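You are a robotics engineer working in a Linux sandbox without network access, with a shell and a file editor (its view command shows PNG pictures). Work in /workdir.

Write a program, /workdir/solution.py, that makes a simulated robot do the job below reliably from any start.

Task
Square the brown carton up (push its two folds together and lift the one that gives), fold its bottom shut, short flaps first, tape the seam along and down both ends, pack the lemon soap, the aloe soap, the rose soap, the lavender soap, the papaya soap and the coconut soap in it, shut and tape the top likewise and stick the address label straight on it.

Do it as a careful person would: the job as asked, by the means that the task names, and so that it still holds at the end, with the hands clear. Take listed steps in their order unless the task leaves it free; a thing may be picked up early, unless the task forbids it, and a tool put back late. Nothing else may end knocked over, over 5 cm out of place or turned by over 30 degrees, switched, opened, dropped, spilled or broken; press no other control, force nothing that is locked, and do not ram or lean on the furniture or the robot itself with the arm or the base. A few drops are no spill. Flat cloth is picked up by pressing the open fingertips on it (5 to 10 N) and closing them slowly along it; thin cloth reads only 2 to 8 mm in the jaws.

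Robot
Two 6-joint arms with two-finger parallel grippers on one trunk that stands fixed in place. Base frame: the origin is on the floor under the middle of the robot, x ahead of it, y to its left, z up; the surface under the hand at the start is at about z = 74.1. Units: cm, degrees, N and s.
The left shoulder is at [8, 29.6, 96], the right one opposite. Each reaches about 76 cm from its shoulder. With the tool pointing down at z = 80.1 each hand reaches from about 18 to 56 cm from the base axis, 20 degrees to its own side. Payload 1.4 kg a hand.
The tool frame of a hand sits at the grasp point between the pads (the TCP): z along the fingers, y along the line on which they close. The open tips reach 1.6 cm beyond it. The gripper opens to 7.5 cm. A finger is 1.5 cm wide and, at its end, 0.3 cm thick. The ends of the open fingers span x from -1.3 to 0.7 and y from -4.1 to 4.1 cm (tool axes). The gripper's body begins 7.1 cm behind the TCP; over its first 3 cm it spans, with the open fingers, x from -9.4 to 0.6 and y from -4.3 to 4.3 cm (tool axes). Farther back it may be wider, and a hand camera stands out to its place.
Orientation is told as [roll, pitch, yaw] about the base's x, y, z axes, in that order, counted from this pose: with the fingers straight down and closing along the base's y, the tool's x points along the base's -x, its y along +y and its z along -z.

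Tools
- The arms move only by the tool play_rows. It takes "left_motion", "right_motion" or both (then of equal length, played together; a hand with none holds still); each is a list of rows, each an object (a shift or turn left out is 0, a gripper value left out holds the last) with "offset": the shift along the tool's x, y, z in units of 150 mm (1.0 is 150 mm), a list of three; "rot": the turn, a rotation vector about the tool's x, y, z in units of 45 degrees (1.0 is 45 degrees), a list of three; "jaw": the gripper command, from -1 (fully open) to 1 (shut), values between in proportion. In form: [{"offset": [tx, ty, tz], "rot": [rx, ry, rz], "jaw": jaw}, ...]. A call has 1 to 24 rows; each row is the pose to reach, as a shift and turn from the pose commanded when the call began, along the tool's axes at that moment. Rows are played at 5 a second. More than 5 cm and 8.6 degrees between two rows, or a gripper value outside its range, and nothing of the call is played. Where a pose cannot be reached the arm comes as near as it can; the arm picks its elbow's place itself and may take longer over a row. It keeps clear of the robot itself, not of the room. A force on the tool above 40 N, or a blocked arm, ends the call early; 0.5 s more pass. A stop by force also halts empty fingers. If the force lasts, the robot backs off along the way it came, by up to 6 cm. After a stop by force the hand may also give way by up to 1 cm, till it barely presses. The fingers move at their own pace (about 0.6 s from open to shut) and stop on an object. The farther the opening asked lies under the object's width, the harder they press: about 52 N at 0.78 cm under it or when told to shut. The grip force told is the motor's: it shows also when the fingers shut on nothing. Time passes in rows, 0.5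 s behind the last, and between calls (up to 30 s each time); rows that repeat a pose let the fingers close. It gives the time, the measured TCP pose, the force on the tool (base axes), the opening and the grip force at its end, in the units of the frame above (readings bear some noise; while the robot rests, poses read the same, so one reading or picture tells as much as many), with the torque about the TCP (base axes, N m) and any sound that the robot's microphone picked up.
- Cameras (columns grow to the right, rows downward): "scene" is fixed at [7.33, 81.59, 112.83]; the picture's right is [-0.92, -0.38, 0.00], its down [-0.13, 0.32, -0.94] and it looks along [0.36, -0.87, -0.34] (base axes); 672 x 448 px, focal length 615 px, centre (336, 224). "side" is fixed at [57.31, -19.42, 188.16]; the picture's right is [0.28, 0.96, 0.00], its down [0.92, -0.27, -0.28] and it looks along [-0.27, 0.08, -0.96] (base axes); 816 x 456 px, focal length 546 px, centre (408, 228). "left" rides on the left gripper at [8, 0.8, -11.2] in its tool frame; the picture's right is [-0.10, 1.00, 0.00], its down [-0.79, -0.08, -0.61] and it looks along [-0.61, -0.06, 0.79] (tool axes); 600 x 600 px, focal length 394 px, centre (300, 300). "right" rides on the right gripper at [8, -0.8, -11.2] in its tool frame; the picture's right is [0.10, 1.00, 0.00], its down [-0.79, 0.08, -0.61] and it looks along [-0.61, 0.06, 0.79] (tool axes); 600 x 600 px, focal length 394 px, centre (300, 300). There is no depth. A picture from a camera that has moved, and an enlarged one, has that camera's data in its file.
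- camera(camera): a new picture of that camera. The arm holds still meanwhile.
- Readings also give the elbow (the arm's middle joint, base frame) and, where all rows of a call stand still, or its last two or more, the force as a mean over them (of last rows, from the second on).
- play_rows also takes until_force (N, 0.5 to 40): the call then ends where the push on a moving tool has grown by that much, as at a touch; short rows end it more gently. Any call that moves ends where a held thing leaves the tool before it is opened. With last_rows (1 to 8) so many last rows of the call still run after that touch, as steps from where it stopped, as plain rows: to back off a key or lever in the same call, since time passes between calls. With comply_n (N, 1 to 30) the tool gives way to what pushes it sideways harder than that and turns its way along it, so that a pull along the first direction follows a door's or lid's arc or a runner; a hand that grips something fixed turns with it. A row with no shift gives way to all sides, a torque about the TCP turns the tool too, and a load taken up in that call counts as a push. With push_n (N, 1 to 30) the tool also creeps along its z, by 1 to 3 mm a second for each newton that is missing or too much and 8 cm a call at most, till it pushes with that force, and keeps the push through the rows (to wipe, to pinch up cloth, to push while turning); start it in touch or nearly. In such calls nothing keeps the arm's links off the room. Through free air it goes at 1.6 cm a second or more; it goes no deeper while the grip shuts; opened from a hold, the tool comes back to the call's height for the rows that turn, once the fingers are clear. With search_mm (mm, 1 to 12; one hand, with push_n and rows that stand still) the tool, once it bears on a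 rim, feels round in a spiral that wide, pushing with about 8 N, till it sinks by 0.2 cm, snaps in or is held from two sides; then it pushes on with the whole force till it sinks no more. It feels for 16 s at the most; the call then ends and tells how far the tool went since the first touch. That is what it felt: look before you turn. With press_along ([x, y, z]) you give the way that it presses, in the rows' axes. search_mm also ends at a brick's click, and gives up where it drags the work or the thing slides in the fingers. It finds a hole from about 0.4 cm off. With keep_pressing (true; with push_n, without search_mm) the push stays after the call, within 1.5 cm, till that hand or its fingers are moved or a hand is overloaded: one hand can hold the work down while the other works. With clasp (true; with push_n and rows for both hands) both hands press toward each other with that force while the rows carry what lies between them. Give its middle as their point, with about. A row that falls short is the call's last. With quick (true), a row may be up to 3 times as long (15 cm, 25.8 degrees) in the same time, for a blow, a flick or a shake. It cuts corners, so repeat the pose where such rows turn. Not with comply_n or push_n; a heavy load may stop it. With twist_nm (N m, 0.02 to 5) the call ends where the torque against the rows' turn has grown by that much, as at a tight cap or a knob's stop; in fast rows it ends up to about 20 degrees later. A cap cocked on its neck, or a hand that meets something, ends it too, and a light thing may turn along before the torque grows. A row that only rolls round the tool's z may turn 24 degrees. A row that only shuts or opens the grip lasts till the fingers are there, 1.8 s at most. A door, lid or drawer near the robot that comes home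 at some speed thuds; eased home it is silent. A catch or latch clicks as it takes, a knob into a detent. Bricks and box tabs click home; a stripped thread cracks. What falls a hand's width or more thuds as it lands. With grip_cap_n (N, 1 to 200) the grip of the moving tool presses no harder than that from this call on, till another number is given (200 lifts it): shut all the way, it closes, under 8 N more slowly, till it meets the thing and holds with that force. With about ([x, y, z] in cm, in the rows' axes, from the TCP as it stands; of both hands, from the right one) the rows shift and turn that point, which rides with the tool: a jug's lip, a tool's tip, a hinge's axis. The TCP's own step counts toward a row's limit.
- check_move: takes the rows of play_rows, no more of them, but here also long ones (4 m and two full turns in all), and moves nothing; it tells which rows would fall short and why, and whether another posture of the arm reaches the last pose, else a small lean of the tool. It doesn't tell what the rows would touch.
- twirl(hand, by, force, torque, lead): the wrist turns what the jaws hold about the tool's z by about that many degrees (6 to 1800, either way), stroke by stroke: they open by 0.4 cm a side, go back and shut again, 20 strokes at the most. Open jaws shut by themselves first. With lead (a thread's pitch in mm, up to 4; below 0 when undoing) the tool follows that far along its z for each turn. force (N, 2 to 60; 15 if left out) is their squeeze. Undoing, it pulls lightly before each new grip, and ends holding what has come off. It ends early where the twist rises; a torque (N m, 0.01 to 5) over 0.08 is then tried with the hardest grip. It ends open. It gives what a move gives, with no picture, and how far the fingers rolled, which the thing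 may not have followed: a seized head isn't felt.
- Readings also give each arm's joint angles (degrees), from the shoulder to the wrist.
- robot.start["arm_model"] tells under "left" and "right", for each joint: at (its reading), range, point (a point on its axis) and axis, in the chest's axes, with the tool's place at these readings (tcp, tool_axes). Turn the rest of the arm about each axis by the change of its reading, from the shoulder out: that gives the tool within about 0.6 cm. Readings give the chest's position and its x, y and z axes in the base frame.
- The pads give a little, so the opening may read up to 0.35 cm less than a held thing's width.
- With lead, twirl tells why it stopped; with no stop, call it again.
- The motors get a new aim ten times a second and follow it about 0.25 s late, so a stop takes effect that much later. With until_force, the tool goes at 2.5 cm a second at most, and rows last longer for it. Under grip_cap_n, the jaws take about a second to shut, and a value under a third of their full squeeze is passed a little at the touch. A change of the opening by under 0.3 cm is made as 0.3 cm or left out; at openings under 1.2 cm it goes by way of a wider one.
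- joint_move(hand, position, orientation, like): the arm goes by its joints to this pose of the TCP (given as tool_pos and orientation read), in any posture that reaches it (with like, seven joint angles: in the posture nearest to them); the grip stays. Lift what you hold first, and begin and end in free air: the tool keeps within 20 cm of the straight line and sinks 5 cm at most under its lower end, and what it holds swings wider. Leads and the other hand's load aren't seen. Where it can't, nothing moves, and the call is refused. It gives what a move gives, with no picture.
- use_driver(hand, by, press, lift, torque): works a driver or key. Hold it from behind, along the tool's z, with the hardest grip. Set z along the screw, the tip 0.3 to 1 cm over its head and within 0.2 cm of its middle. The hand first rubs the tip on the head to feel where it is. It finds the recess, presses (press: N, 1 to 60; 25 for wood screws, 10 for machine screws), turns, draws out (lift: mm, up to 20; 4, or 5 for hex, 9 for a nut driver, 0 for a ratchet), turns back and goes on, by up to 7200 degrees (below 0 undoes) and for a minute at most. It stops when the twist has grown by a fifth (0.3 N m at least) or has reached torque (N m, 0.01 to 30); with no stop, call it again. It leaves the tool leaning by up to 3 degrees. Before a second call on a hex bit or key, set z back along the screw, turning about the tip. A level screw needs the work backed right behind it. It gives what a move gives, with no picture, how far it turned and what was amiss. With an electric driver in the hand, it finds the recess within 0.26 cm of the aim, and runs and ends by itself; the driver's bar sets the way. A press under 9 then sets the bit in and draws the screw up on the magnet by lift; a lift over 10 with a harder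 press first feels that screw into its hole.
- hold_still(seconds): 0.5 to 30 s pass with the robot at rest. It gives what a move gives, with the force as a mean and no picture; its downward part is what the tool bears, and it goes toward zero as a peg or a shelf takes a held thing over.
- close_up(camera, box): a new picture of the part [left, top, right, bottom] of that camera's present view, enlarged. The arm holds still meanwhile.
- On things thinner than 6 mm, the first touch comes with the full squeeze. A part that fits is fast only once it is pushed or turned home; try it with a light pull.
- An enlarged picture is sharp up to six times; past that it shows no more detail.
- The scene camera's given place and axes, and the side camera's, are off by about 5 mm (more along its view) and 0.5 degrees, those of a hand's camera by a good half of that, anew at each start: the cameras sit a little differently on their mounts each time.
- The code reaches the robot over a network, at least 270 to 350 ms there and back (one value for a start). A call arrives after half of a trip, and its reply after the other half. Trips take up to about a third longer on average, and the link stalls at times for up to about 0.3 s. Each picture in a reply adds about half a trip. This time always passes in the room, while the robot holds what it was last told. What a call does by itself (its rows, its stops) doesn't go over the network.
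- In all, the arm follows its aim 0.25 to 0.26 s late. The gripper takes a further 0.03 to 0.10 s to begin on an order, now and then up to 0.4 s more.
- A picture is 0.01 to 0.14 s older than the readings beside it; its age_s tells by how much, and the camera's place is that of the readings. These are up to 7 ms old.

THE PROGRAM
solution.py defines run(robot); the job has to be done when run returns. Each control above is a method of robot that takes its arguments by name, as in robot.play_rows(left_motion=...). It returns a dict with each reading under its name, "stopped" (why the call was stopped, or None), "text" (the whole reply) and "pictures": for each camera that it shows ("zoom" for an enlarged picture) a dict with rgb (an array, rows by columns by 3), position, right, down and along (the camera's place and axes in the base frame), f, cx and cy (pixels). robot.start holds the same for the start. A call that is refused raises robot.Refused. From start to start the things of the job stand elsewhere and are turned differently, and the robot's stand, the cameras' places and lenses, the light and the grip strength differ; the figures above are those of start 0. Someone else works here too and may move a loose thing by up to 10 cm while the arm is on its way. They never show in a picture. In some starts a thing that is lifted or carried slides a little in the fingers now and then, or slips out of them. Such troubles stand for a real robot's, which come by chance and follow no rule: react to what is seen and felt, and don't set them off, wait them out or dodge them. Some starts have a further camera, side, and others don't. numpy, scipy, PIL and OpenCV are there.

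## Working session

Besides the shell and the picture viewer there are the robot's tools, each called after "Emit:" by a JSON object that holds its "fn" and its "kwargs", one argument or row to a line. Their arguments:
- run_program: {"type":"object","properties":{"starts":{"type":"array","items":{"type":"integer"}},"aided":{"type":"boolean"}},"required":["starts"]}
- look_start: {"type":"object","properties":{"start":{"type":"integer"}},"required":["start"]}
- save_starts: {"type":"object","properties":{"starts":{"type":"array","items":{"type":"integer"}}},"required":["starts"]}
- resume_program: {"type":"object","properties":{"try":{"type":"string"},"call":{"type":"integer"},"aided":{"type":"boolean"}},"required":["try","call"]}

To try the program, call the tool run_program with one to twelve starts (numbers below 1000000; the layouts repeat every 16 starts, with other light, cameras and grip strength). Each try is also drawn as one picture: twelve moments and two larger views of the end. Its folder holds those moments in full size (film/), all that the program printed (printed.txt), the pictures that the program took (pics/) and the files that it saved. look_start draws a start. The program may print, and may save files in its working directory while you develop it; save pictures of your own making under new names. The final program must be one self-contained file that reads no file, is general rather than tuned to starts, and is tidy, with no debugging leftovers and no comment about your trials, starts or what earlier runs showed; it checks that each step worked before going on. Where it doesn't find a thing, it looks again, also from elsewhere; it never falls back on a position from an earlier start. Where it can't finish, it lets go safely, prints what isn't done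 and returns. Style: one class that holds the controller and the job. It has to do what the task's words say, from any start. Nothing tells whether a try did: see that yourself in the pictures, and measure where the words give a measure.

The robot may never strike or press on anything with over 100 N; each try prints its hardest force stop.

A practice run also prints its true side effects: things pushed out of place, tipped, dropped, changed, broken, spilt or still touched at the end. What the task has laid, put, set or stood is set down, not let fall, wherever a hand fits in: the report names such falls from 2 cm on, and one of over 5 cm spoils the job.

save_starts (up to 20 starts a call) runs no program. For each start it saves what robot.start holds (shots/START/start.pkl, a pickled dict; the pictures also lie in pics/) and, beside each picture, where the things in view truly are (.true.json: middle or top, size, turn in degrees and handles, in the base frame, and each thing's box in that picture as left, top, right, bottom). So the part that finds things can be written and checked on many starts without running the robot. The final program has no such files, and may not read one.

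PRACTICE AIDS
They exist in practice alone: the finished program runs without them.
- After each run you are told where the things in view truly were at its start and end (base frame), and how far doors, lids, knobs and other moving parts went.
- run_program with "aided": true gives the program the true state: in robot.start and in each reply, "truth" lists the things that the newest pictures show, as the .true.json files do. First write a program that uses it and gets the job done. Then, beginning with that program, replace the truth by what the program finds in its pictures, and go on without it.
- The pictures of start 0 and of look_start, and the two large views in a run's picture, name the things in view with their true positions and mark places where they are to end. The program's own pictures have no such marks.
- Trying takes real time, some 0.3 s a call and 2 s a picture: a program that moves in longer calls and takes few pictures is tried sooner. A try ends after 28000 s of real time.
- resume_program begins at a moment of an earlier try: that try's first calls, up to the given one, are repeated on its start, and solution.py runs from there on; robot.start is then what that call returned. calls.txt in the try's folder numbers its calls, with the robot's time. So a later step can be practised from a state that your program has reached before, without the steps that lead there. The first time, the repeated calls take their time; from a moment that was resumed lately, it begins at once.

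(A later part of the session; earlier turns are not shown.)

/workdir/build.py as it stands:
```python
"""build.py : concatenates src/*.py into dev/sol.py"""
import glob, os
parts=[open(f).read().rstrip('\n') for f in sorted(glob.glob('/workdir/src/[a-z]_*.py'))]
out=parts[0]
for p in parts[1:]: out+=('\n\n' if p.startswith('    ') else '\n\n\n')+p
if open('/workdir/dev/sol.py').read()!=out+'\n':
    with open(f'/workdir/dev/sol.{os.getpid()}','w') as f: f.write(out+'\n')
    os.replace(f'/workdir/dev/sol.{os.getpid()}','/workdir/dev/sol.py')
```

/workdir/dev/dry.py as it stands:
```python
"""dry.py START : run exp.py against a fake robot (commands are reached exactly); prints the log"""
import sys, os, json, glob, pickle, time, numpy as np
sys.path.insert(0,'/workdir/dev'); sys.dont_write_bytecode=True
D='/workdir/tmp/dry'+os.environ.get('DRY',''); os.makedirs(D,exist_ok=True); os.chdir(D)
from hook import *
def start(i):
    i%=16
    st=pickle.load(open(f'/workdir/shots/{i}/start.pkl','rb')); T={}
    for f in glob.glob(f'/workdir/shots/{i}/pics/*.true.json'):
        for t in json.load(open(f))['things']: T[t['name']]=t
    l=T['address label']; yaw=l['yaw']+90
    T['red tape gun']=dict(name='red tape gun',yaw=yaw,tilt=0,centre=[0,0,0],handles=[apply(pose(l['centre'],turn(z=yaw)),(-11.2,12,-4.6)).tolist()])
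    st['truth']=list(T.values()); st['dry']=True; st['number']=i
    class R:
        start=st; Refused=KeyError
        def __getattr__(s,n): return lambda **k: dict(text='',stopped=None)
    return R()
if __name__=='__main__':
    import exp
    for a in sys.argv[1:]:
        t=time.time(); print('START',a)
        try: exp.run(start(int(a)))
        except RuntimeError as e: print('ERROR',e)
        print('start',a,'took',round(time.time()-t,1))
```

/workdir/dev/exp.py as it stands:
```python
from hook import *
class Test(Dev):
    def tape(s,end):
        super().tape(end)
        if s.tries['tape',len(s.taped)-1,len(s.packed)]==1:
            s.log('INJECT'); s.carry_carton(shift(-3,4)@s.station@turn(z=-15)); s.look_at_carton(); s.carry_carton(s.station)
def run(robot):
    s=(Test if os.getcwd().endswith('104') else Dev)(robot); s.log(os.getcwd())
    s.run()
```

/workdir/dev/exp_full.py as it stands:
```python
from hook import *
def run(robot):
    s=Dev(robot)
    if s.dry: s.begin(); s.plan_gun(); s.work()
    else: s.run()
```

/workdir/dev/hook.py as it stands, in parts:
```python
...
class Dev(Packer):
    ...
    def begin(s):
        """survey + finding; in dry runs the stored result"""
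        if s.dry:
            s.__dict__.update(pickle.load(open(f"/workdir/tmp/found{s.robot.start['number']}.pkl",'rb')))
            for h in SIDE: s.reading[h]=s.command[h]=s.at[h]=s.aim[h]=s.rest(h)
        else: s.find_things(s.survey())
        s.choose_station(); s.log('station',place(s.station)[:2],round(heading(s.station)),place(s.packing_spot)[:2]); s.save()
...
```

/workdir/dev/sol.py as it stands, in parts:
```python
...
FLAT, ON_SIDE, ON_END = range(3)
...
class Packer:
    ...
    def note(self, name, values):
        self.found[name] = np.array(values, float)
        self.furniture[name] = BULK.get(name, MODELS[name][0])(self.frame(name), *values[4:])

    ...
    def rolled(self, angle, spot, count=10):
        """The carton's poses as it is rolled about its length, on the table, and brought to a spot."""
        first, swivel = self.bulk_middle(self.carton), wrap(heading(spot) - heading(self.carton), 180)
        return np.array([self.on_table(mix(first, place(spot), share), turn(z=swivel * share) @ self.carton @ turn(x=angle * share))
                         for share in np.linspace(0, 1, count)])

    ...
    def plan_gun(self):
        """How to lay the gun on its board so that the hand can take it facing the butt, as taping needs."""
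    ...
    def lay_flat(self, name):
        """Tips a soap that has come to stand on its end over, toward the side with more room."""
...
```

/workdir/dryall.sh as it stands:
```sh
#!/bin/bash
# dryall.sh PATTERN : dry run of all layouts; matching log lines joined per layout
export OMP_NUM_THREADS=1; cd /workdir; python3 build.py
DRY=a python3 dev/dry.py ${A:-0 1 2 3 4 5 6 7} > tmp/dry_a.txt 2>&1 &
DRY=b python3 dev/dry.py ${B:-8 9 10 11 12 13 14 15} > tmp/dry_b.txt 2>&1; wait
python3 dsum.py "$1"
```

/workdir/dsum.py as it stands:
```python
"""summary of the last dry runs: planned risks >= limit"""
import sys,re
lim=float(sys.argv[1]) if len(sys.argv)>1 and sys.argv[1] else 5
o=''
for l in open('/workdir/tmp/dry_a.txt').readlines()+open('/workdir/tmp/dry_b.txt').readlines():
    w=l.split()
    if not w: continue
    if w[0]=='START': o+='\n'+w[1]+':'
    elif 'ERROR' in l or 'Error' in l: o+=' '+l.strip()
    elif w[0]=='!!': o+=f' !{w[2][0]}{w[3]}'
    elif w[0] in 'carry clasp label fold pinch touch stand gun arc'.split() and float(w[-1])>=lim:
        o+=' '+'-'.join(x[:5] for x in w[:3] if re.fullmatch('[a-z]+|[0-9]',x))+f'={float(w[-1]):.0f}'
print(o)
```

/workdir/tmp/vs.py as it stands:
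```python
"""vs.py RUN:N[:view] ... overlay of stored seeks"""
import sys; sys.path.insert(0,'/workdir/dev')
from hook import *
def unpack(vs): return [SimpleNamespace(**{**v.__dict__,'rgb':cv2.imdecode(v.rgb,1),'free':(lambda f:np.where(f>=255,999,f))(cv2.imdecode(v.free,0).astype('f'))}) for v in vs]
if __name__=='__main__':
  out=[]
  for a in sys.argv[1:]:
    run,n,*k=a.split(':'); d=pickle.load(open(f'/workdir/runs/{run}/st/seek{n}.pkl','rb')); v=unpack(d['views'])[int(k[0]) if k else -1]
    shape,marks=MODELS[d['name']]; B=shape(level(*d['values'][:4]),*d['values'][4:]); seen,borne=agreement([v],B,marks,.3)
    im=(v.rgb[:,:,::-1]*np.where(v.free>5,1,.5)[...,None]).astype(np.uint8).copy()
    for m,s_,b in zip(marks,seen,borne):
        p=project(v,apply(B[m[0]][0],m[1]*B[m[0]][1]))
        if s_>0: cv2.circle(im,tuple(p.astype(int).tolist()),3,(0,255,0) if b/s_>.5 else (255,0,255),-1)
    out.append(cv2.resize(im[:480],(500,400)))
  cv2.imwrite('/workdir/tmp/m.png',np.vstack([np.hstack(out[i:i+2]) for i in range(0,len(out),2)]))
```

```bash
cd /workdir && cp dev/exp_full.py dev/exp.py && cat src/k_soaps.py src/m_job.py
```

```text
    # Soaps

    def floor(self):
        """A frame in the middle of the upright carton's floor: x to the left."""
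        return self.carton @ turn(z=180 * (self.carton[1, 0] < 0)) @ shift(z=BOARD - HALF_HEIGHT)

    def slot(self, name):
        """Where a soap belongs: two rows from the carton's right end, and one on top, all clear of the left top flap."""
        row, column = divmod(SOAPS.index(name), 2)
        first, second, half = (soap_shape(pose(), *self.found[soap][4:])[0][1] for soap in (*SOAPS[column:4:2], name))
        along = (half[0] + 1.4, 2 * first[0] + half[0] + 3, 2 * first[0] + 1.5)[row] - LENGTH / 2
        return self.floor() @ shift(along, (half[1] + 0.8) * (2 * column - 1), half[2] + (0, 0.6, 2 * max(first[2], second[2]))[row])

    def plan_carry(self, name, goal, walls=()):
        """The grasp for taking a soap, the tool's pose for putting it at a goal between walls, and their risk."""
        soap, half = self.furniture[name][0]
        self.opening["left"] = 2 * half[1] + 1
        under = block(soap, (-20, 20), (-20, 20), (-9, -half[2]))
        blocks = self.room("soap board", *SOAPS) + self.panels(*((BOTTOM, wall) for wall in range(4)))

        def ends(along, lean, side, flip, pitch, roll):
            grasp = fingertip(vec(along, 0, 1.2 - half[2] + np.abs(lean) / 70 + np.abs(side) / 35), lean, 0, 0)
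            tilted = shift(z=half[0] * np.abs(sind(pitch)) + half[1] * np.abs(sind(roll))) @ turn(roll, pitch)
            return soap @ turn(z=180 * (flip > 0)) @ turn(x=side) @ grasp, goal @ tilted @ turn(z=180) @ grasp

        def cost(*values):
            take, put = ends(*values)
            return (self.risk("left", np.concatenate([take, self.lifted("left", take)], 1), blocks, [under, *self.room(name)], clear=1.5)
                    + 2 * self.risk("left", put, [] if walls else blocks, walls, clear=1.2)
                    + ((vec(*values)[:, 0] / vec(4, 25, 10, 99, 12, 9))**2).sum(-1))

        values, risk = search(cost, [(1.1 - half[0], 0)] + [(-size, size) for size in (46, 20, 1, 15, 12)], 400, 8)
        self.log('carry', name, values, round(risk, 1))
        (take,), (put,) = ends(*values[:, None])
        return inverse(self.frame(name)) @ take, put, risk

    def spare_spot(self, name):
        """A free place on the table, in easy reach, for a soap."""
        soap, half = self.furniture[name][0]
        blocks, edge = self.room(name) + self.panels(), self.frame("table edge")

        def cost(x, y):
            point = vec(x, y, self.table + 1)
            tight = np.maximum(7 - np.minimum(block_gaps(point, blocks), apply(inverse(edge), point)[..., 0]), 0)
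            return (tight**2 + ((np.hypot(x - 6, y - 30) - 42) / 4)**2 + norm(point - place(soap)) / 20)[:, 0]

        spot = search(cost, [(20, 60), (5, 55)])[0]
        return level(*spot, self.table + half[2], outward("left", spot) + 180)

    def lay_flat(self, name):
        """Tips a soap that has come to stand on its end over, toward the side with more room."""
        def room(top):
            spot = apply(top, [(6, 0, -5)])
            return min(*block_gaps(spot, self.room(name, "soap board") + self.panels()), apply(inverse(self.frame("table edge")), spot)[0, 0])

        points = apply(max(self.frame(name) @ turn(z=vec(0, 180)), key=room), vec(vec(-4.5, -4.5, 2, 2), 0, vec(4, -1.3, -1.3, 4)))
        tools = pose(points) @ self.plan_touch("left", points, -Z, self.rest("right"))
        self.travel("right", self.rest("right"))
        self.travel("left", tools[0])
        self.strays.add(name)
        self.steer({"left": tools}, step=0.7)
        self.look_for(name)

    def take_soap(self, name, grasp):
        self.pick_up("left", name, grasp, 2 * self.furniture[name][0][1][1], SOAP_BALLS, SOAP_WEIGHT)
        self.move({"left": self.lifted("left", self.frame(name) @ grasp)})

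    def pack(self, name):
        """Puts a soap into the carton, or just nearer, if it can't be taken as the carton needs."""
        self.travel("right", self.rest("right"))
        walls = [block(self.floor() @ wall_frame(wall), (-15, 15), (-9, 0), (0, 2 * HALF_HEIGHT + FLAP - 0.5)) for wall in range(4)]
        grasp, put, risk = self.plan_carry(name, self.slot(name), walls)
        if risk > 5 + 15 * self.tried(self.pack):
            grasp, put, _ = self.plan_carry(name, self.spare_spot(name))
            self.take_soap(name, grasp)
            self.carry_to("left", put @ inverse(grasp))
        else:
            self.take_soap(name, grasp)
            self.put_in(name, put)

    def put_in(self, name, put):
        """The hand barely fits in, so its body passes the right flap's edge first and its camera the left one after that."""
        floor, tries = self.floor(), self.tried(self.pack)

        def carton_stays():
            self.glance_at_carton(["left"])
            return np.dot(apart(floor, self.floor()), (1, 0.15)) < 1.5 + tries

        entry = floor @ fingertip(vec(vec(0, 2, -0.6), 0, vec(23, 9.5, 7)), vec(-25, 3, 3), 0, 180)
        way = np.array([*entry[:2 + (name in SOAPS[:2])], shift(z=3.3) @ put, put])
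        self.travel("left", way[0])
        self.check_carton(["left"])
        try:
            self.steer({"left": way[:2]})
            if not carton_stays():
                raise RuntimeError("the carton has moved")
            self.steer({"left": way[2:]})
            if name in SOAPS[2:4]:
                way[-2:] = pose(place(way[-2:]) - 1.8 * floor[:3, 0] - 1.3 * Z, turn(*5 * floor[:3, 1]) @ put)
                self.move({"left": way[-1]}, step=0.6)
        except RuntimeError as trouble:
            print(f"pack: {trouble}")
            self.aim["left"] = self.at["left"]
        height = place(self.at["left"])[2]
        if not self.lost("left") and height < place(put)[2] + min(2 * tries, 3 if name in SOAPS[4:] else 4) and carton_stays():
            self.load["left"] = NO_LOAD
            self.grip("left", self.width["left"] + 0.9)
            self.packed.append(name)
        self.move({"left": way[(place(way[1:-1])[:, 2] > height).sum()::-1]}, step=1.5)
        if name not in self.packed:
            raise RuntimeError(f"the {name} soap isn't in its place")
        self.shot('left', tag='packed')
    # The job

    def stands_at(self, spot, within=4):
        return np.dot(apart(self.carton, self.rolled(0, spot, 2)[-1]), (1, 0.3)) < within

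    def gun_lies_at(self, spot):
        return np.dot(apart(self.frame("gun"), spot), (1, 0.15)) < 3

    def tried(self, step, again=0):
        """How often a step has been tried at this stage of the job."""
        key = step.__name__, len(self.taped), len(self.packed)
        self.tries[key] += again
        return self.tries[key]

    def next_step(self):
        """What is to be done next, as things were last seen and felt: a method and its arguments."""
        loose = [name for name in SOAPS if name not in self.packed]
        if self.upset:
            return self.recover,
        if not self.taped and self.lies():
            return self.open_tube if self.shear < 35 else self.stand_up,
        if not self.taped and self.flaps.max() < 45 and abs(self.shear - 90) > 2 + 2 * self.tried(self.square_walls):
            return self.square_walls,
        if not self.taped:
            return self.next_to_shut(BOTTOM)
        if self.upper() == BOTTOM:
            return self.carry_carton, self.rolling_spot, 90 * self.stands_at(self.rolling_spot, 7)
        if loose and self.found[loose[0]][5] == ON_END:
            return self.lay_flat, loose[0]
        if loose:
            return (self.pack, loose[0]) if self.stands_at(self.packing_spot) else (self.drag, self.packing_spot)
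        if TOP not in self.taped:
            return self.next_to_shut(TOP)
        if not self.gun_lies_at(self.gun_home):
            return self.shift_gun, self.gun_home
        return None if self.labelled else (self.stick_label,)

    def next_to_shut(self, end):
        short, long = self.flaps[end, SHORT], self.flaps[end, LONG]
        if not self.stands_at(self.station):
            return self.drag if long.min() < 72 else self.carry_carton, self.station
        if long.max() < 22 and end == TOP:
            return self.tuck_top,
        if long.max() < 22 and short.min() < 18:
            return self.start_flap, "right", SHORT[int(short[0] >= 18)]
        if long.max() < 22 and short.min() < 86 - 3 * self.tried(self.crease):
            return self.crease, SHORT, 158, 15
        if long.min() < 22:
            return self.start_flap, "left", LONG[int(long[0] >= 22)]
        if long.min() < 45 - 2 * self.tried(self.crease):
            return self.crease, LONG, 90, 8
        if not self.gun_lies_at(self.gun_ready):
            return self.shift_gun, self.gun_ready
        return self.tape, end

    def free_hand(self, hand):
        """Takes a hand off what it touches, and puts back what it carries."""
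        load, self.aim[hand] = self.load[hand], self.at[hand]
        self.astray.add(hand)
        if self.lost(hand):
            frame = self.at[hand] @ inverse(load.grasp)
            self.found[load.name][[0, 1, 3]] = *place(frame)[:2], heading(frame)
            self.strays.add(load.name)
            self.load[hand] = load = NO_LOAD
        if load is NO_LOAD and self.opening[hand] < self.width[hand] - 0.1:
            self.grip(hand, min(self.width[hand] + 3, WIDE_OPEN))
        self.withdraw(hand)
        if load.name in ("gun", *SOAPS):
            self.carry_to(hand, self.frame(load.name))

    def recover(self):
        """Frees the hands after a mishap, and looks for what they have lost."""
        for hand in ("right", "left"):
            self.free_hand(hand)
        for name in sorted(self.strays):
            self.look_for(name)
            if name in SOAPS and (np.abs(apply(inverse(self.carton), self.found[name][:3])) < (LENGTH / 2, WIDTH / 2, HALF_HEIGHT)).all():
                self.packed.append(name)
                del self.furniture[name]

    def attempt(self, step, *arguments):
        """Takes a step and looks at what has come of it."""
        self.log('STEP', step.__name__, *[a for a in arguments if np.size(a) < 3])
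        if self.tried(step, 1) > (20 if self.upset else 8):
            raise RuntimeError(f"{step.__name__} keeps failing")
        try:
            step(*arguments)
            self.look_at_carton()
            self.upset = False
        except self.troubles as trouble:
            print(f"{step.__name__}: {trouble}")
            self.log('TROUBLE', trouble)
            self.upset = True

    def work(self):
        while step := self.next_step():
            self.attempt(*step)

    def run(self):
        try:
            self.find_things(self.survey())
            self.choose_station()
            self.plan_gun()
            self.work()
        except self.troubles as trouble:
            parts = {"the bottom": BOTTOM in self.taped, **{f"the {name} soap": name in self.packed for name in SOAPS},
                     "the top": TOP in self.taped, "the label": self.labelled}
            print(f"Stopped: {trouble}. Not done: {', '.join(part for part, done in parts.items() if not done)}.")
        for hand in ("right", "left"):
            try:
                if self.upset:
                    self.free_hand(hand)
                self.travel(hand, self.rest(hand))
            except self.troubles as trouble:
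                print(f"The {hand} hand isn't back at rest: {trouble}.")


def run(robot):
    Packer(robot).run()
```

```bash
cd /workdir && cat src/f_look.py; cat tmp/g9.py; cat tmp/t3.py
```

```text
    # Looking

    def see(self, camera, target=None, radius=22):
        """A new view. That of a fixed camera is enlarged round the target."""
        if camera in SIDE:
            return self.view(camera, self.call("camera", camera=camera)["pictures"][camera])
        whole = self.view(camera, self.fixed[camera])
        size = vec(*whole.rgb.shape[1::-1])
        half = size * min(0.5, whole.f * radius / norm(target - place(whole.frame)) / size[1])
        middle = np.clip(project(whole, target), half, size - half)
        box = np.r_[middle - half, middle + half].astype(int).tolist()
        return self.view(camera, self.call("close_up", camera=camera, box=box)["pictures"]["zoom"])

    def view(self, camera, picture):
        view = SimpleNamespace(camera=camera, rgb=np.ascontiguousarray(picture["rgb"], np.uint8), f=picture["f"],
                               centre=vec(picture["cx"], picture["cy"]) - 0.5, told=told_frame(picture),
                               tool=self.reading.get(camera), cast=1.0, maps={})
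        view.frame, hulls = true_frame(view, self.errors[camera]), []
        if camera in SIDE:
            grey_gripper = view.rgb[470:590, 220:380].mean((0, 1))
            view.cast = (grey_gripper / grey_gripper.mean())**0.3
            hulls = [apply(self.at[camera], points) for points in gripper_hulls(self.width[camera])]
        arms = [arm_balls(hand, arm_joints(hand, self.at[hand])[0], self.opening[hand], NO_LOAD.balls) for hand in SIDE if hand != camera]
        view.free = free_range(view, ROBOT_BLOCKS, np.concatenate([np.c_[centres, radii + 0.8] for centres, radii, _ in arms]), hulls)
        return view

    def viewpoint(self, hand, target, distance, slant):
        """A tool pose with the target in the clear part of its picture, seen from above at about this slant to +x and +y."""
        camera = pose(axes=np.c_[-Y, -X, -Z]) @ turn(x=-19) @ inverse(self.mount[hand])
        blocks = self.room() + self.panels() + [self.top()]

        def tool(slant_x, slant_y, spin, far):
            return pose(target) @ turn(-slant_y, slant_x) @ turn(z=outward(hand, target) + spin) @ shift(z=far) @ camera

        def cost(*values):
            amiss = (vec(*values)[:, 0] - vec(*slant, 0, distance)) / vec(20, 20, 80, distance / 5)
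            return self.risk(hand, tool(*values), blocks, clear=4) + (amiss**2).sum(-1)

        return tool(*search(cost, [(-60, 60), (-60, 60), (-110, 110), (0.7 * distance, 1.6 * distance)])[0])

    def survey(self):
        """Looks the table over from many postures. That also shows how far the readings are off."""
        low = min(place(tool)[2] for tool in self.at.values())
        self.furniture["unseen"] = [block(pose(), (0, 150), (-150, 150), (0, min(88, low - 6))),
                                    block(pose(), (46, 150), (-45, 45), (0, 104))]
        views = []
        self.travel("left", self.rest("left"), 0)
        for hand in ("right", "left"):
            for tool in arm_chain(hand, SURVEY_POSTURES)[0]:
                self.travel(hand, tool, 0)
                views.append(self.see(hand))
        views += [self.see(camera, vec(*target)) for camera in self.fixed for target in ((45, 25, 76), (58, -8, 82), (42, -42, 76))]
        self.errors, _, support = adjust(views)
        if min(support[hand] for hand in SIDE) < 200:
            raise RuntimeError("the cameras show too little to go by")
        self.fixed = {camera: picture for camera, picture in self.fixed.items() if support[camera] > 25}
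        for hand in SIDE:
            self.at[hand], self.aim[hand] = true_tool(hand, np.array([self.reading[hand], self.command[hand]]), self.errors[hand])
        self.log(support)
        return [view for view in views if view.camera in (*SIDE, *self.fixed)]

    def find_things(self, views):
        self.carton = lying(shift(40, 0, self.table), self.shear)
        if not self.fit_carton(best_views(views, place(self.carton), 24), (20, 22, 3, 30, 0, 0)):
            self.look_at_carton(spans=(20, 22, 3, 45, 0, 0))
        self.table = place(self.ground())[2]
        x, y, z = *place(self.carton)[:2], self.table
        self.seek("leaflet", views, (x + 24, y, z, 0), (14, 25, 0.3, 45))
        if not self.spot("table edge", *self.match("table edge", views, (x - 22, y, z, 0), (8, 0, 0, 12))):
            self.note("table edge", (x - HALF_HEIGHT - FLAP, y, z, 0))  # it is hidden, but the carton lies behind it
        self.seek("label", views, (44, y - 42, z + 8.5, 0), (20, 22, 1, 35))
        self.seek("gun", views, (32, y - 30, z + 3.9, 0), (20, 22, 0.5, 45))
        label = self.frame("label")
        self.seek("tool board", views, (*apply(label, (-1.5, 6.8, 0))[:2], z + 1.2, heading(label), 32, 26.5), (5, 5, 0, 20, 2, 2))
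        for name in SOAPS:
            self.seek(name, views, (50, y + 38, z + 4.2, 0, 4.85, FLAT), (32, 28, 0.6, 100, 0.6, 0))
        middle = np.median([self.found[name][:2] for name in SOAPS], 0)
        self.seek("soap board", views, (*middle, z + 1.2, 0, 21, 30), (6, 6, 0, 100, 3, 4))
        del self.furniture["unseen"]

    def frame(self, name):
        return level(*self.found[name][:4])

    def note(self, name, values):
        self.found[name] = np.array(values, float)
        self.furniture[name] = BULK.get(name, MODELS[name][0])(self.frame(name), *values[4:])

    def go_and_see(self, target, distance, slant):
        hand = "left" if target[1] > place(self.carton)[1] - 15 else "right"
        self.travel(hand, self.viewpoint(hand, target, distance, slant))
        return self.see(hand)

    def match(self, name, views, guess, spans):
        """A thing's likeliest x, y, z, yaw and sizes within spans of a guess, and how far these views bear them out."""
        shape, marks = MODELS[name]
        if name in SOAPS and guess[5] == ON_END:
            marks = standing_soap_marks(name)
        chosen = [hidden_by(view, self.panels()) for view in best_views(views, vec(*guess[:3]), max(spans[:2]))]
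        values, quality = fit(chosen, lambda *at: shape(level(*at[:4]), *at[4:]), marks, guess, spans)
        self.sought(name, values, quality, views)
        return values, quality

    def spot(self, name, values, quality):
        """Notes where a thing is, if the match is good enough."""
        if shown := quality > (0.55 if "board" in name else 0.72):
            self.note(name, values)
        return shown

    def seek(self, name, views, guess, spans):
        """Spots a thing; if need be, in a close view of its likeliest place, or in new views from elsewhere."""
        spans = np.array(spans, float)
        for slant in ((-10, 0), (-30, 25), (-30, -25), (-40, 0)):
            likeliest, quality = self.match(name, views, guess, spans)
            if (self.spot(name, likeliest, quality)
                    or self.spot(name, *self.match(name, [self.go_and_see(likeliest[:3], 28, slant)], likeliest, spans / 4))):
                return
            views, spans[:2] = [*views, self.go_and_see(vec(*guess[:3]), 36, slant)], spans[:2] + 3
        raise RuntimeError(f"the {name} can't be found")

    def look_for(self, name):
        """Finds a thing anew that has been moved or has fallen. Views from several sides tell how high it lies."""
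        x, y, height, *others = guess = self.found[name]
        spans = (18, 18, 3, 180, 0.05, 0)[:len(guess)]
        self.opening.update(left=0, right=0)
        views = [self.go_and_see(vec(x, y, self.table + 5), 36, slant) for slant in ((-25, 25), (-25, -25), (-5, 0))]
        if name in SOAPS:
            guesses = [(x, y, self.table + 2 + 2 * others[1] * half[2], *others[:2], stance) for stance, half in enumerate(SOAP_HALVES)]
            guess = max(guesses, key=lambda values: self.match(name, views, values, spans)[1])
        self.seek(name, views, guess, spans)
        if abs(self.found[name][2] - height) < 0.6:
            self.found[name][2] = height
        self.strays.remove(name)

    def check_thing(self, name, hand, limit=1.5):
        """Makes sure, from where a hand is, that a thing still lies where it was, and notes more exactly where."""
        before, tool, values = self.frame(name), self.aim[hand], self.found[name]
        self.seek(name, [self.see(hand)], values, (12, 12, 0.1, 45, 0.1, 0)[:len(values)])
        if np.dot(apart(before, self.frame(name)), (1, 0.1)) > limit:
            raise RuntimeError(f"the {name} has moved")
        if self.aim[hand] is not tool:
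            self.travel(hand, tool)

    def ground(self):
        """The frame on the table under the front wall of the carton while it lies."""
        return self.carton @ inverse(lying(pose(), self.shear))

    def lies(self):
        return abs(self.carton[2, 2]) < 0.5

    def upper(self):
        """The end of the standing carton that is up."""
        return TOP if self.carton[2, 2] > 0.5 else BOTTOM

    def fit_carton(self, views, spans):
        """Fits the carton's x, y, z, yaw, shear and upper flaps anew, within spans. Tells whether the views bear it out."""
        def state(carton, x, y, z, yaw, shear, *angles):
            flaps, shear = self.flaps.tolist(), np.maximum(shear, 2)
            flaps[self.upper()] = angles or flaps[self.upper()]
            sheared = wall_frame(FRONT, self.shear) @ inverse(wall_frame(FRONT, shear)) if carton[2, 1] > 0.5 else pose()
            return level(x, y, z, yaw) @ pose(axes=carton) @ sheared, shear, flaps

        angles, fits = self.flaps[self.upper()] if spans[5] else (), []
        for carton in (self.carton, *self.doubts):
            values, quality = fit(views, lambda *at: list(carton_blocks(*state(carton, *at)).values()), carton_marks(self.flaps),
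                                  (*place(carton), 0, self.shear, *angles), np.r_[spans[:5], [spans[5]] * len(angles)])
            fits.append((quality, state(carton, *values)))
        quality, (carton, shear, flaps) = max(fits, key=lambda pair: pair[0])
        if quality > 0.6:
            self.carton, self.doubts, self.shear, self.flaps = carton, [], shear, np.array(flaps)
        self.fitted(views, quality)
        return quality > 0.6

    def look_at_carton(self, hands=("right", "left"), spans=None):
        """Sees how the carton and its flaps stand, with these hands' cameras and the fixed ones; if need be, again from elsewhere."""
        shearing = 0 if self.taped else 10 if self.flaps.max() > 60 else 40
        bending = 0 if self.lies() or self.upper() in self.taped else 60
        target, spans = self.bulk_middle(self.carton), spans or (12, 12, 0, 30, shearing, bending)
        for slant in ((-15, 40), (-35, 25), (0, 25)):
            for hand in hands:
                self.travel(hand, self.viewpoint(hand, target, 40, vec(*slant) * vec(1, SIDE[hand])))
            if self.fit_carton([self.see(camera, target) for camera in (*hands, *self.fixed)], spans):
                return
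            spans = np.multiply(spans, 1.4)
        raise RuntimeError("the carton can't be made out")

    def glance_at_carton(self, hands):
        target = self.bulk_middle(self.carton)
        return self.fit_carton([self.see(camera, target) for camera in (*hands, *self.fixed)], (12, 12, 0, 30, 0, 0))

    def check_carton(self, hands, limit=1.5):
        """Makes sure, from where these hands are, that the carton is still where they are about to touch it."""
        before = self.carton
        if not self.glance_at_carton(hands) or np.dot(apart(before, self.carton), (1, 0.15)) > limit:
            raise RuntimeError("the carton has moved")

    def corners(self, carton):
        signs = vec(*np.meshgrid((-1, 1), (-1, 1), (-1, 1))).reshape(8, 3)
        return np.concatenate([apply(middle, signs * half) for middle, half in carton_blocks(carton, self.shear, self.flaps).values()])

    def bulk_middle(self, carton):
        corners = self.corners(carton)
        return (corners.min(0) + corners.max(0)) / 2

    def on_table(self, centre, axes):
        """The pose in which the carton, turned so, touches the table with its bulk over a point."""
        turned = pose(axes=axes)
        return pose((*(centre[:2] - self.bulk_middle(turned)[:2]), self.table - self.corners(turned)[:, 2].min()), axes)
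import sys; sys.path.insert(0,'/workdir/dev')
import os; os.chdir('/workdir/tmp')
from hook import *
from dry import start
for i in range(16):
    s=Dev(start(i)); L=[]; s.log=lambda *a:L.append(' '.join(map(str,a))); s.begin(); s.plan_gun()
    s.shift_gun(s.gun_ready); s.shift_gun(s.gun_home)
    g=s.gun_ready@level(-7,-6,0,12); s.note('gun',(*place(g),heading(g)))
    try: s.shift_gun(s.gun_home)
    except Exception as e: L.append('gun EXC '+str(e))
    print(i,' | '.join(l.replace('gun ','') for l in L if l.startswith(('gun','  !!')))[:230])
"""finds all things on the saved surveys; stores the states for dry runs"""
import sys; sys.path.insert(0,'/workdir/dev')
from vs import *
from dry import start
for i in map(int,sys.argv[1:]):
    V,sp,e,T=surveyed(i); V=[upgrade(v) for v in V]; s=Dev(start(i)); s.truth=T; s.dry=False; s.logf=open(f'/workdir/tmp/find{i}.txt','w'); s.furniture['unseen']=[]; t=time.time()
    s.find_things(V); s.choose_station(); print(i,'station',s.station,'flat',place(s.ground()),round(time.time()-t),flush=True)
    pickle.dump({k:getattr(s,k) for k in('carton','table','found','furniture','station')},open(f'/workdir/tmp/found{i}.pkl','wb'))
```

```bash
cd /workdir && mkdir -p tmp/foundbak && cp tmp/found*.pkl tmp/foundbak/ && python3 build.py && export OMP_NUM_THREADS=1 && (timeout 560 python3 tmp/t3.py 0 1 2 3 > tmp/t3a.txt 2>&1 &  timeout 560 python3 tmp/t3.py 8 9 10 11 > tmp/t3b.txt 2>&1; wait); tail -5 tmp/t3a.txt | cut -c1-200; tail -5 tmp/t3b.txt | cut -c1-200; cat tmp/find8.txt | cut -c1-200
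```

```text
                             ~~~~~~~^^^
  File "/workdir/dev/vs.py", line 27, in upgrade
    v.free=np.minimum(np.where(v.clear,999,0),free_range(v,ROBOT_BLOCKS,NO_LOAD[0],[])).astype(np.float32); v.maps={}
                                                                        ~~~~~~~^^^
TypeError: 'types.SimpleNamespace' object is not subscriptable
                             ~~~~~~~^^^
  File "/workdir/dev/vs.py", line 27, in upgrade
    v.free=np.minimum(np.where(v.clear,999,0),free_range(v,ROBOT_BLOCKS,NO_LOAD[0],[])).astype(np.float32); v.maps={}
                                                                        ~~~~~~~^^^
TypeError: 'types.SimpleNamespace' object is not subscriptable
gauge [-0.3  0.2 -0.1]
#0 FIT q0.90 C[44.3 -4.  74.1] u88 z[ 0.  57.3  0. ] sh2 bot[0 0 0 0] top[0 0 0 0] err[0. 0. 0.] 0.2 sh0 f[]
#0 SEEK leaflet [64.6 -4.7 73.8 -1.9] q0.96 
#0 SEEK table edge [25.3 -4.  73.5 -1.8] q0.95 
#0 SEEK label [ 46.9 -47.1  81.9  -2.2] q0.93 err[ 0.2 -0.1 -0. ] -0.2
#0 SEEK gun [ 37.  -34.6  77.2  -1.2] q0.91 err[ 0.3 -0.2 -0.3] 0.8
#0 SEEK tool board [ 45.6 -40.2  74.7  -1.2  31.9  25.8] q0.75 
#0 SEEK lemon [54.7 39.6 77.3 13.1  5. ] q0.90 err[ 0.  0. -0.] 2.1
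#0 SEEK aloe [56.5 31.3 77.2 10.7  5. ] q0.87 err[ 0.1  0.2 -0.2] -0.3
#0 SEEK rose [64.4 41.6 77.2 13.6  5. ] q0.89 err[ 0.   0.1 -0.2] 2.6
#0 SEEK lavender [66.  33.  77.4 12.9  5.1] q0.87 err[-0.2  0.   0. ] 1.9
#0 SEEK papaya [74.3 43.8 77.1  8.7  5. ] q0.77 err[ 0.3  0.4 -0.3] -2.3
#0 SEEK coconut [75.7 35.1 77.3 13.9  5.3] q0.91 err[-0.2  0.2 -0.1] 2.9
#0 SEEK soap board [ 64.6  37.2  74.7 -78.3  20.3  29. ] q0.82 
```

```bash
cd /workdir && cat dev/hook.py | cut -c1-220 | head -150; cat tmp/s9.py
```

```text
"""dev subclass: logging, truth, resume"""
import os, sys, pickle, time, re, types
exec(open('/workdir/build.py').read())
from sol import *
import sol
from scipy.optimize import least_squares
np.set_printoptions(precision=1, suppress=True, linewidth=200, legacy='1.25')
WN=['front','left','back','right']
class Dev(Packer):
    def __init__(s, robot, resume=None):
        s.n=0; s.truth={}; s.fresh={}; s.logf=open('log.txt','w'); s.dry=getattr(robot,'start').get('dry',False); s.cpu=time.process_time()
        for d in ('st','im'): os.makedirs(d,exist_ok=True)
        if resume:
            s.robot=robot; s.__dict__.update(pickle.load(open(f'/workdir/runs/{resume[0]}/st/{resume[1]}.pkl','rb'))); s.n=resume[1]
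            s.fixed=pickle.load(open(f'/workdir/runs/{resume[0]}/st/fixed.pkl','rb'))
            if not s.dry: s.read(robot.start)
            s.troubles=(RuntimeError,robot.Refused)
            s.load={h:NO_LOAD if isinstance(l,tuple) or l.name is None else l for h,l in s.load.items()}
            for k,v in dict(strays=set(),doubts=[],taped=[],packed=[],labelled=False,tries=Counter(),upset=False).items(): s.__dict__.setdefault(k,v)
        else: super().__init__(robot)
        pickle.dump(s.fixed,open('st/fixed.pkl','wb'))
        s.cams={c:{k:(v if k!='rgb' else v.shape) for k,v in p.items()} for c,p in s.fixed.items()}
    def log(s,*a):
        print(*([f'#{s.n}'] if str(a[0]) in('STEP','TROUBLE') else []),*a,file=sys.stdout if s.dry else s.logf,flush=True)
    def read(s,r):
        super().read(r)
        for h in SIDE:
            if h+'_ft_force' in r: s.__dict__.setdefault('force',{})[h]=np.array(r.get(h+'_mean force',r[h+'_ft_force']))
        if r.get('truth'):
            new={t['name']:t for t in r['truth']}
            if r.get('pictures'): s.fresh={**s.fresh,**new} if getattr(s,'looked',0) else new; s.truth.update(new)
        s.looked=bool(r.get('pictures'))
    def save(s):
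        pickle.dump({k:v for k,v in s.__dict__.items() if k not in('robot','logf','dry','cpu','last','log','fixed','troubles')},open(f'st/{s.n}.pkl','wb'))
    def where(s):
        f=sys._getframe(2); o=[]
        while f and len(o)<2:
            if f.f_code.co_name not in('call','play','played','move','<module>','<listcomp>','<dictcomp>'): o.append(f'{f.f_code.co_name}')
            f=f.f_back
        return '<'.join(o)
    def call(s,name,**kw):
        s.save(); r=super().call(name,**kw); s.n+=1; s.last=r
        if name not in('play_rows','camera','close_up'): s.log(f'#{s.n}',name,s.extra(r))
        return r
    def extra(s,r):
        return ' '.join(l for l in r['text'].split('\n') if not l.startswith(('left_','right_','chest','clock','left joints','right joints','stops so')))[:150]
    def play(s,paths,**kw):
        for h,p in paths.items():
            q,m=arm_joints(h,np.array(p))
            if m.min()<2: s.log('  !! margin',h,round(m.min(),1),q[m.argmin()])
        s.heard0=s.heard
        B=[arm_balls(h,arm_joints(h,np.array(paths.get(h,[s.aim[h]])))[0],s.opening[h],np.zeros((0,4))) for h in SIDE]
        G=(norm(B[0][0][:,:,None]-B[1][0][:,None])-B[0][1][:,None]-B[1][1]).min()
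        if G<1: s.log('  !! gap','arms',round(G,1))
        try: super().play(paths)
        finally: s.played(paths)
    def played(s,paths):
        r=getattr(s,'last',dict(text=''))
        if s.dry: s.at=dict(s.aim); s.reading=dict(s.command); s.width=dict(s.opening)
        o=f"#{s.n} t{r.get('clock',0):.0f} {s.where()}"
        for h in paths:
            o+=f" |{h[0].upper()} {place(s.at[h])}"+(f" q{arm_joints(h,s.at[h])[0].round()}" if s.dry else f" e{place(s.at[h])-place(s.aim[h])} F{s.force[h].round().astype(int)} w{s.width[h]:.1f}")
        s.log(re.sub(r'\[ +','[',re.sub(r' +',' ',o)),re.sub('heard:.*','',s.extra(r)),s.heard[len(s.heard0):].replace('heard:',';')); s.save()
    def true_carton(s,guess=None):
        """(pose, shear, flaps) fitted to the newest truth"""
        T=s.fresh; flaps=s.flaps.copy(); shear=s.shear; P={}
        for n,t in T.items():
            w=n.split()
            if n=='brown carton': P[FRONT]=t['centre']
            elif n.endswith(' wall'): P[WN.index(w[2])]=t['centre']; shear=180-t['now'] if w[2]=='back' else t['now']
            elif n.endswith(' flap'): k=(int(w[3]=='top'),WN.index(w[2])); P[k]=t['centre']; flaps[k]=t['now']
        M=carton_blocks(pose(),shear,flaps)
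        if len(P)<3: return s.carton,shear,flaps
        a=np.array([place(M[k][0]) for k in P]); b=np.array(list(P.values()))
        R=Rotation.align_vectors(b-b.mean(0),a-a.mean(0))[0].as_matrix()
        return pose(b.mean(0)-R@a.mean(0),R),shear,flaps
    def describe(s,C,shear,flaps,known=None):
        f=lambda e:' '.join(f'{flaps[e][w]:.0f}' if known is None or f"brown carton {WN[w]} {('bottom','top')[e]} flap" in known else '?' for w in range(4))
        return f"C{place(C)} u{heading(C):.0f} z{C[2,:3]*57.3} sh{shear:.0f} bot[{f(0)}] top[{f(1)}]"
    def keep(s,p,cam,tag):
        name=f'im/{s.n:03d}_{cam}_{tag}'
        cv2.imwrite(name+'.png',p['rgb'][:,:,::-1])
        pickle.dump(dict(cam={k:v for k,v in p.items() if k!='rgb' and np.size(v)<100},truth=s.fresh,at=dict(s.at),width=dict(s.width),carton=s.true_carton() if s.fresh else None),open(name+'.pkl','wb'))
    def shot(s,cam,at=None,radius=20,tag='',take=False):
        if s.dry: s.n+=1; return
        if cam=='side' and cam not in s.cams: cam='scene'
        if cam in SIDE or radius is None: p=s.call('camera',camera=cam)['pictures'][cam]
        else:
            at=place(s.carton)+3*Z if at is None else at
            c=s.cams[cam]; d=np.asarray(at)-c['position']; z=d@c['along']
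            u=c['cx']+c['f']*(d@c['right'])/z; v=c['cy']+c['f']*(d@c['down'])/z
            H,W=c['rgb'][:2]; h=min(c['f']*radius/z,H/2); w=h*W/H
            u=np.clip(u,w,W-w); v=np.clip(v,h,H-h)
            p=s.call('close_up',camera=cam,box=[int(u-w),int(v-h),int(u+w),int(v+h)])['pictures']['zoom']
        s.keep(p,cam,tag)
        if s.fresh:
            st=s.true_carton(); g=s.fresh.get('red tape gun')
            if take: s.carton,s.shear,s.flaps=st
            s.log(f'#{s.n} shot {cam} {tag}:',s.describe(*st,s.fresh) if st[0] is not None else '',f"G{g['centre']} y{g['yaw']} t{g['tilt']}" if g and g['tilt']>1 else '',*[f"{n}{t['centre']}{t.get('size','')}" for n,t i
        s.save(); return p
    def true_gun(s):
        g=s.truth['red tape gun']
        if s.load['right'].name!='gun': return pose(g['handles'][0],turn(z=g['yaw']))
        G=s.at['right']@inverse(s.load['right'].grasp)
        if s.dry: return G
        G=pose(g['handles'][0],G)
        def res(w):
            T=G@turn(*w)
            return np.r_[(apply(T,(9.3,1.8,0))-g['centre'])/.05,(np.degrees(np.arccos(T[2,2]))-g['tilt'])/.3,wrap(heading(T)-g['yaw'])*norm(T[:2,0])/.3,w/10]
        return G@turn(*least_squares(res,np.zeros(3)).x)
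    gauge=np.zeros(3); lean_on_truth=False
    def pack_views(s,views,tag):
        out=[]
        for v in views:
            out.append(SimpleNamespace(**{**v.__dict__,'maps':{},'rgb':cv2.imencode('.png',v.rgb)[1],'free':cv2.imencode('.png',np.minimum(v.free,255).astype(np.uint8))[1]}))
        return out
    def see(s,camera,*a,**k):
        if s.dry: return None
        v=super().see(camera,*a,**k); s.save(); v.n=s.n; return v
    def true_thing(s,name):
        t=s.truth.get({'gun':'red tape gun','label':'address label'}.get(name,name+' soap'))
        if t is None: return None
        if name=='gun': return np.r_[t['handles'][0]+s.gauge+vec(.45,.15,0)@turn(z=t['yaw'])[:3,:3].T,t['yaw']]
        return np.r_[t['centre']+s.gauge+Z*(t['size'][2]/2 if name in SOAPS else -.15),t['yaw']+90]
    def sought(s,name,values,quality,views):
        t=s.true_thing(name)
        s.log(f'#{s.n} SEEK',name,values,f'q{quality:.2f}','' if t is None else f'err{values[:3]-t[:3]} {wrap(values[3]-t[3],180):.1f}')
        if len(views)<12: pickle.dump(dict(views=s.pack_views(views,name),name=name,values=values,true=t),open(f'st/seek{s.n}.pkl','wb'))
    def match(s,name,views,guess,spans):
        return (guess,1) if s.dry else super().match(name,views,guess,spans)
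    def fit_carton(s,views,spans):
        if s.dry: s.doubts=[]; return True
        s._before=(s.carton,s.shear,s.flaps.copy(),spans,s.upper() if spans[5] else None)
        ok=super().fit_carton(views,spans)
        return ok or bool(s.truth and s.lean_on_truth)
    def fitted(s,views,quality):
        st=None; o=''
        if s.truth:
            fresh=s.fresh
            if 'leaflet' not in s.found: s.fresh=s.truth
            st=s.true_carton(); s.fresh=fresh
            if 'leaflet' not in s.found: s.gauge=place(s.carton)-place(st[0]); s.log('gauge',s.gauge)
            st=(pose(s.gauge)@st[0],*st[1:]); d,a=apart(st[0],s.carton); end=s._before[4]
            df=np.zeros(0) if end is None else (s.flaps-st[2])[end]
            o=f'err{place(s.carton)-place(st[0])} {a:.1f} sh{s.shear-st[1]:.0f} f{df.round()}'
            if d>1.2 or a>5 or abs(s.shear-st[1])>6 or (abs(df)>15).any():
                o+=' BAD'
                if s.lean_on_truth: s.carton,s.shear,s.flaps=st
        s.log(f'#{s.n} FIT q{quality:.2f}',s.describe(s.carton,s.shear,s.flaps),o)
        pickle.dump(dict(views=s.pack_views(views,''),before=s._before,after=(s.carton,s.shear,s.flaps),true=st),open(f'st/fit{s.n}.pkl','wb')); s.save()
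"""stance matching on stored look_for views"""
import sys,glob; sys.path[:0]=['/workdir/tmp','/workdir/dev']
import os; os.chdir('/workdir/tmp')
from hook import *
from dry import start
def unpack(vs): return [SimpleNamespace(**{**v.__dict__,'rgb':cv2.imdecode(v.rgb,1),'free':(lambda f:np.where(f>=255,999,f))(cv2.imdecode(v.free,0).astype('f'))}) for v in vs]
s=Dev(start(0)); s.sought=lambda *a:0; seen=Counter()
for f in sorted(glob.glob('/workdir/runs/08[79]*/st/seek*.pkl')+glob.glob('/workdir/runs/09*/st/seek*.pkl')):
    if not 1.0e6<os.path.getsize(f)<2.6e6: continue
    d=pickle.load(open(f,'rb')); run=f.split('/')[3]
    if len(d['views'])!=3 or d['name'] not in SOAPS: continue
    seen[run,d['name']]+=1
    if seen[run,d['name']]>(4 if '116' in run else 1): continue
    V=unpack(d['views']); v=d['values']; n=int(re.findall(r'seek(\d+)',f)[0])
    st=pickle.load(open(f'/workdir/runs/{run}/st/{n}.pkl','rb')); s.__dict__.update({k:st[k] for k in('carton','shear','flaps','table')})
    w=v[4]; o=[Packer.match(s,d['name'],V,(v[0]+3,v[1]-4,s.table+2+2*w*h[2],0,w,k),(18,18,3,180,.05,0)) for k,h in enumerate(SOAP_HALVES)]
    b=max(o,key=lambda p:p[1]); print(run,n,d['name'],[round(q,2) for _,q in o],b[0],'h',round(b[0][2]-s.table,1),flush=True)
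```

```bash
cd /workdir && time (A="9" B="3" timeout 570 ./dryall.sh 18) 2>&1 | cut -c1-400 | tail -20
```

```text
9:
3: !a1.0
real	0m44.732s
user	1m18.521s
sys	0m8.155s
```

```bash
cd /workdir && cat > tmp/l9.py <<'E'
import sys; sys.path.insert(0,'/workdir/dev')
import os; os.chdir('/workdir/tmp')
from hook import *
from dry import start
for i in range(0,16,2):
    s=Dev(start(i)); L=[]; s.log=lambda *a:L.append(' '.join(map(str,a))); s.begin(); s.plan_gun()
    s.shear=90; s.carton=s.rolled(0,s.packing_spot,2)[-1] if 0 else s.carton
    for name in ('aloe','coconut'):
        v=s.found[name].copy(); v[5]=ON_END; v[2]=s.table+1.2+7.5; s.note(name,v)
        try: s.lay_flat(name)
        except Exception as e: L.append('  !! EXC '+repr(e))
    print(i,len(L),' | '.join(l for l in L if l.startswith(('  !!','touch')))[:330])
    if i==0: print('\n'.join(l[:150] for l in L[:14]))
E
python3 tmp/l9.py; sed -n 150,200p dev/hook.py | cut -c1-200
```

```text
0 24 touch left [  1.2 -20.5 -14.3] 8.4 | touch left [ 6.4 19.7 11.7] 10.2
station [39.6 -9.4] 131 [32.  -3.9]
gun [-0.7 -2.5 23.5 14.5] 0.1
touch left [  1.2 -20.5 -14.3] 8.4
#1 joint_move 
#2 t0 travel<lay_flat |R [29.2 -32. 101.4] q[-5. -17. 111. 66. 88. -5.]  
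#3 joint_move 
#4 t0 travel<lay_flat |L [34.3 32.4 88.6] q[-13. 18. 107. 58. 70. -24.]  
#5 t0 steer<lay_flat |L [34.3 32.4 88.6] q[-13. 18. 107. 58. 70. -24.]  
#6 t0 steer<lay_flat |L [34.3 32.4 83.3] q[-13. 23. 113. 47. 70. -24.]  
#7 t0 steer<lay_flat |L [35.4 38.8 83.3] q[-22. 30. 103. 54. 71. -35.]  
#8 t0 steer<lay_flat |L [35.4 38.8 88.6] q[-22. 25. 97. 65. 71. -35.]  
#10 t0 travel<go_and_see |L [22.1 44.5 96.4] q[-85. -9. 137. 74. 45. 104.]  
#12 t0 travel<go_and_see |L [24.2 23.8 95.9] q[69. -3. 139. 72. 137. -59.]  
#13 t0 travel<go_and_see |L [30.3 31.6 101.7] q[22. -23. 123. 69. 113. -106.]  
2 24 touch left [ 14.9 -22.4 -45. ] 11.6 | touch left [ 15.8  15.  -29. ] 11.4
4 24 touch left [-3.8 23.  62.3] 11.2 | touch left [20.8 -0.2 48.8] 9.8
6 24 touch left [14.9 22.3 23.5] 12.8 | touch left [ 13.1 -17.7   7.6] 11.6
8 27 touch left [ 23.   -2.1 -80.2] 13.4 | touch left [ 42.   39.1 110. ] 182.8 |   !! margin left -0.9 [  1.5  79.   34.5  18.4 126.1  98.5] |   !! margin left -3.4 [  1.5  75.5  29.5  26.9 126.1  98.5] |   !! margin left 1.6 [  0.8  68.5  38.6  26.4 125.6  91.7]
10 24 touch left [20.1  0.2 80.8] 9.9 | touch left [-2.   6.9 83.7] 12.8
12 24 touch left [  7.8  19.4 -12.4] 10.6 | touch left [ 10.5 -19.5 -34.7] 10.7
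14 24 touch left [23.1 -5.8 46.2] 13.4 | touch left [24.1 18.9 52.8] 18.7
        pickle.dump(dict(views=s.pack_views(views,''),before=s._before,after=(s.carton,s.shear,s.flaps),true=st),open(f'st/fit{s.n}.pkl','wb')); s.save()
    def begin(s):
        """survey + finding; in dry runs the stored result"""
        if s.dry:
            s.__dict__.update(pickle.load(open(f"/workdir/tmp/found{s.robot.start['number']}.pkl",'rb')))
            for h in SIDE: s.reading[h]=s.command[h]=s.at[h]=s.aim[h]=s.rest(h)
        else: s.find_things(s.survey())
        s.choose_station(); s.log('station',place(s.station)[:2],round(heading(s.station)),place(s.packing_spot)[:2]); s.save()
    def why(s,hand,tools,other=None,panels=None):
        c,r,_=s.balls(hand,tools); c2,r2,_=s.balls(OTHER[hand],other); q,m=arm_joints(hand,tools)
        g={n:(block_gaps(c,b)-r).min() for n,b in {**s.furniture,'robot':ROBOT_BLOCKS,'table':[s.top()]}.items()}
        g['arms']=(norm(c[...,:,None,:]-c2[...,None,:,:])-r[:,None]-r2).min(); g['carton']=(block_gaps(c,panels or s.panels())-r).min()
        return f"m{m.min():.0f}@{m.argmin()}{q[m.argmin()].round()} "+' '.join(f'{n} {v:.1f}' for n,v in g.items() if v<2)
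    def resisted(s,*a): return 6 if s.dry else super().resisted(*a)
    def lag(s,*a): return 0 if s.dry else super().lag(*a)
    def lost(s,*a): return not s.dry and super().lost(*a)
    def roller_lag(s,*a): return np.zeros(2) if s.dry else super().roller_lag(*a)
    def check_gun_grasp(s): return s.dry or super().check_gun_grasp()
    def check_label_grip(s): return s.travel('left',s.viewpoint('left',apply(s.at['right'],(0,0,6)),32,22*s.seam()[:2,0]),0) if s.dry else super().check_label_grip()
    def seam_is_covered(s): return s.dry or super().seam_is_covered()
    def held(s,name,values,quality,views,grasp):
        t=None; o=''
        if s.truth and name=='gun':
            t=pose(s.gauge)@s.true_gun()@shift(.45,.15)
            o=' '.join(str(apply(g@inverse(s.at['right'])@t,ROLLER)-ROLLER) for g in(s.load['right'].grasp,grasp))
        s.log(f'#{s.n} HELD',name,values,f'q{quality:.2f}',o)
        pickle.dump(dict(views=s.pack_views(views,''),at=dict(s.at),grasp=getattr(s.load['right'],'grasp',None),true=t,values=values),open(f'st/held{s.n}.pkl','wb'))
    def holds(s,*a): return s.dry or super().holds(*a)
    def gun_log(s,track):
        if s.dry: s.heard+='rip'+' snap'*(tuple(track[0]) in CUTS); return
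        if not s.truth: return
        S=s.seam(); log=s.log; s.log=lambda *a:0; s.shot('scene',apply(S,(track[-1][0],0,0)),12,'tape'); del s.log
        st=s.true_carton(); old=s.carton; s.carton=st[0]; T=s.seam(); s.carton=old
        g=inverse(T)@s.true_gun()@shift(.45,.15)
        s.log(f'#{s.n} GUN',vec(*track[-1]),'roller',apply(g,ROLLER),'believed',apply(inverse(S)@s.at['right']@inverse(s.load['right'].grasp),ROLLER),'slope',round(atan2d(-g[2,0],-g[0,0])),'axis',g[[0
```

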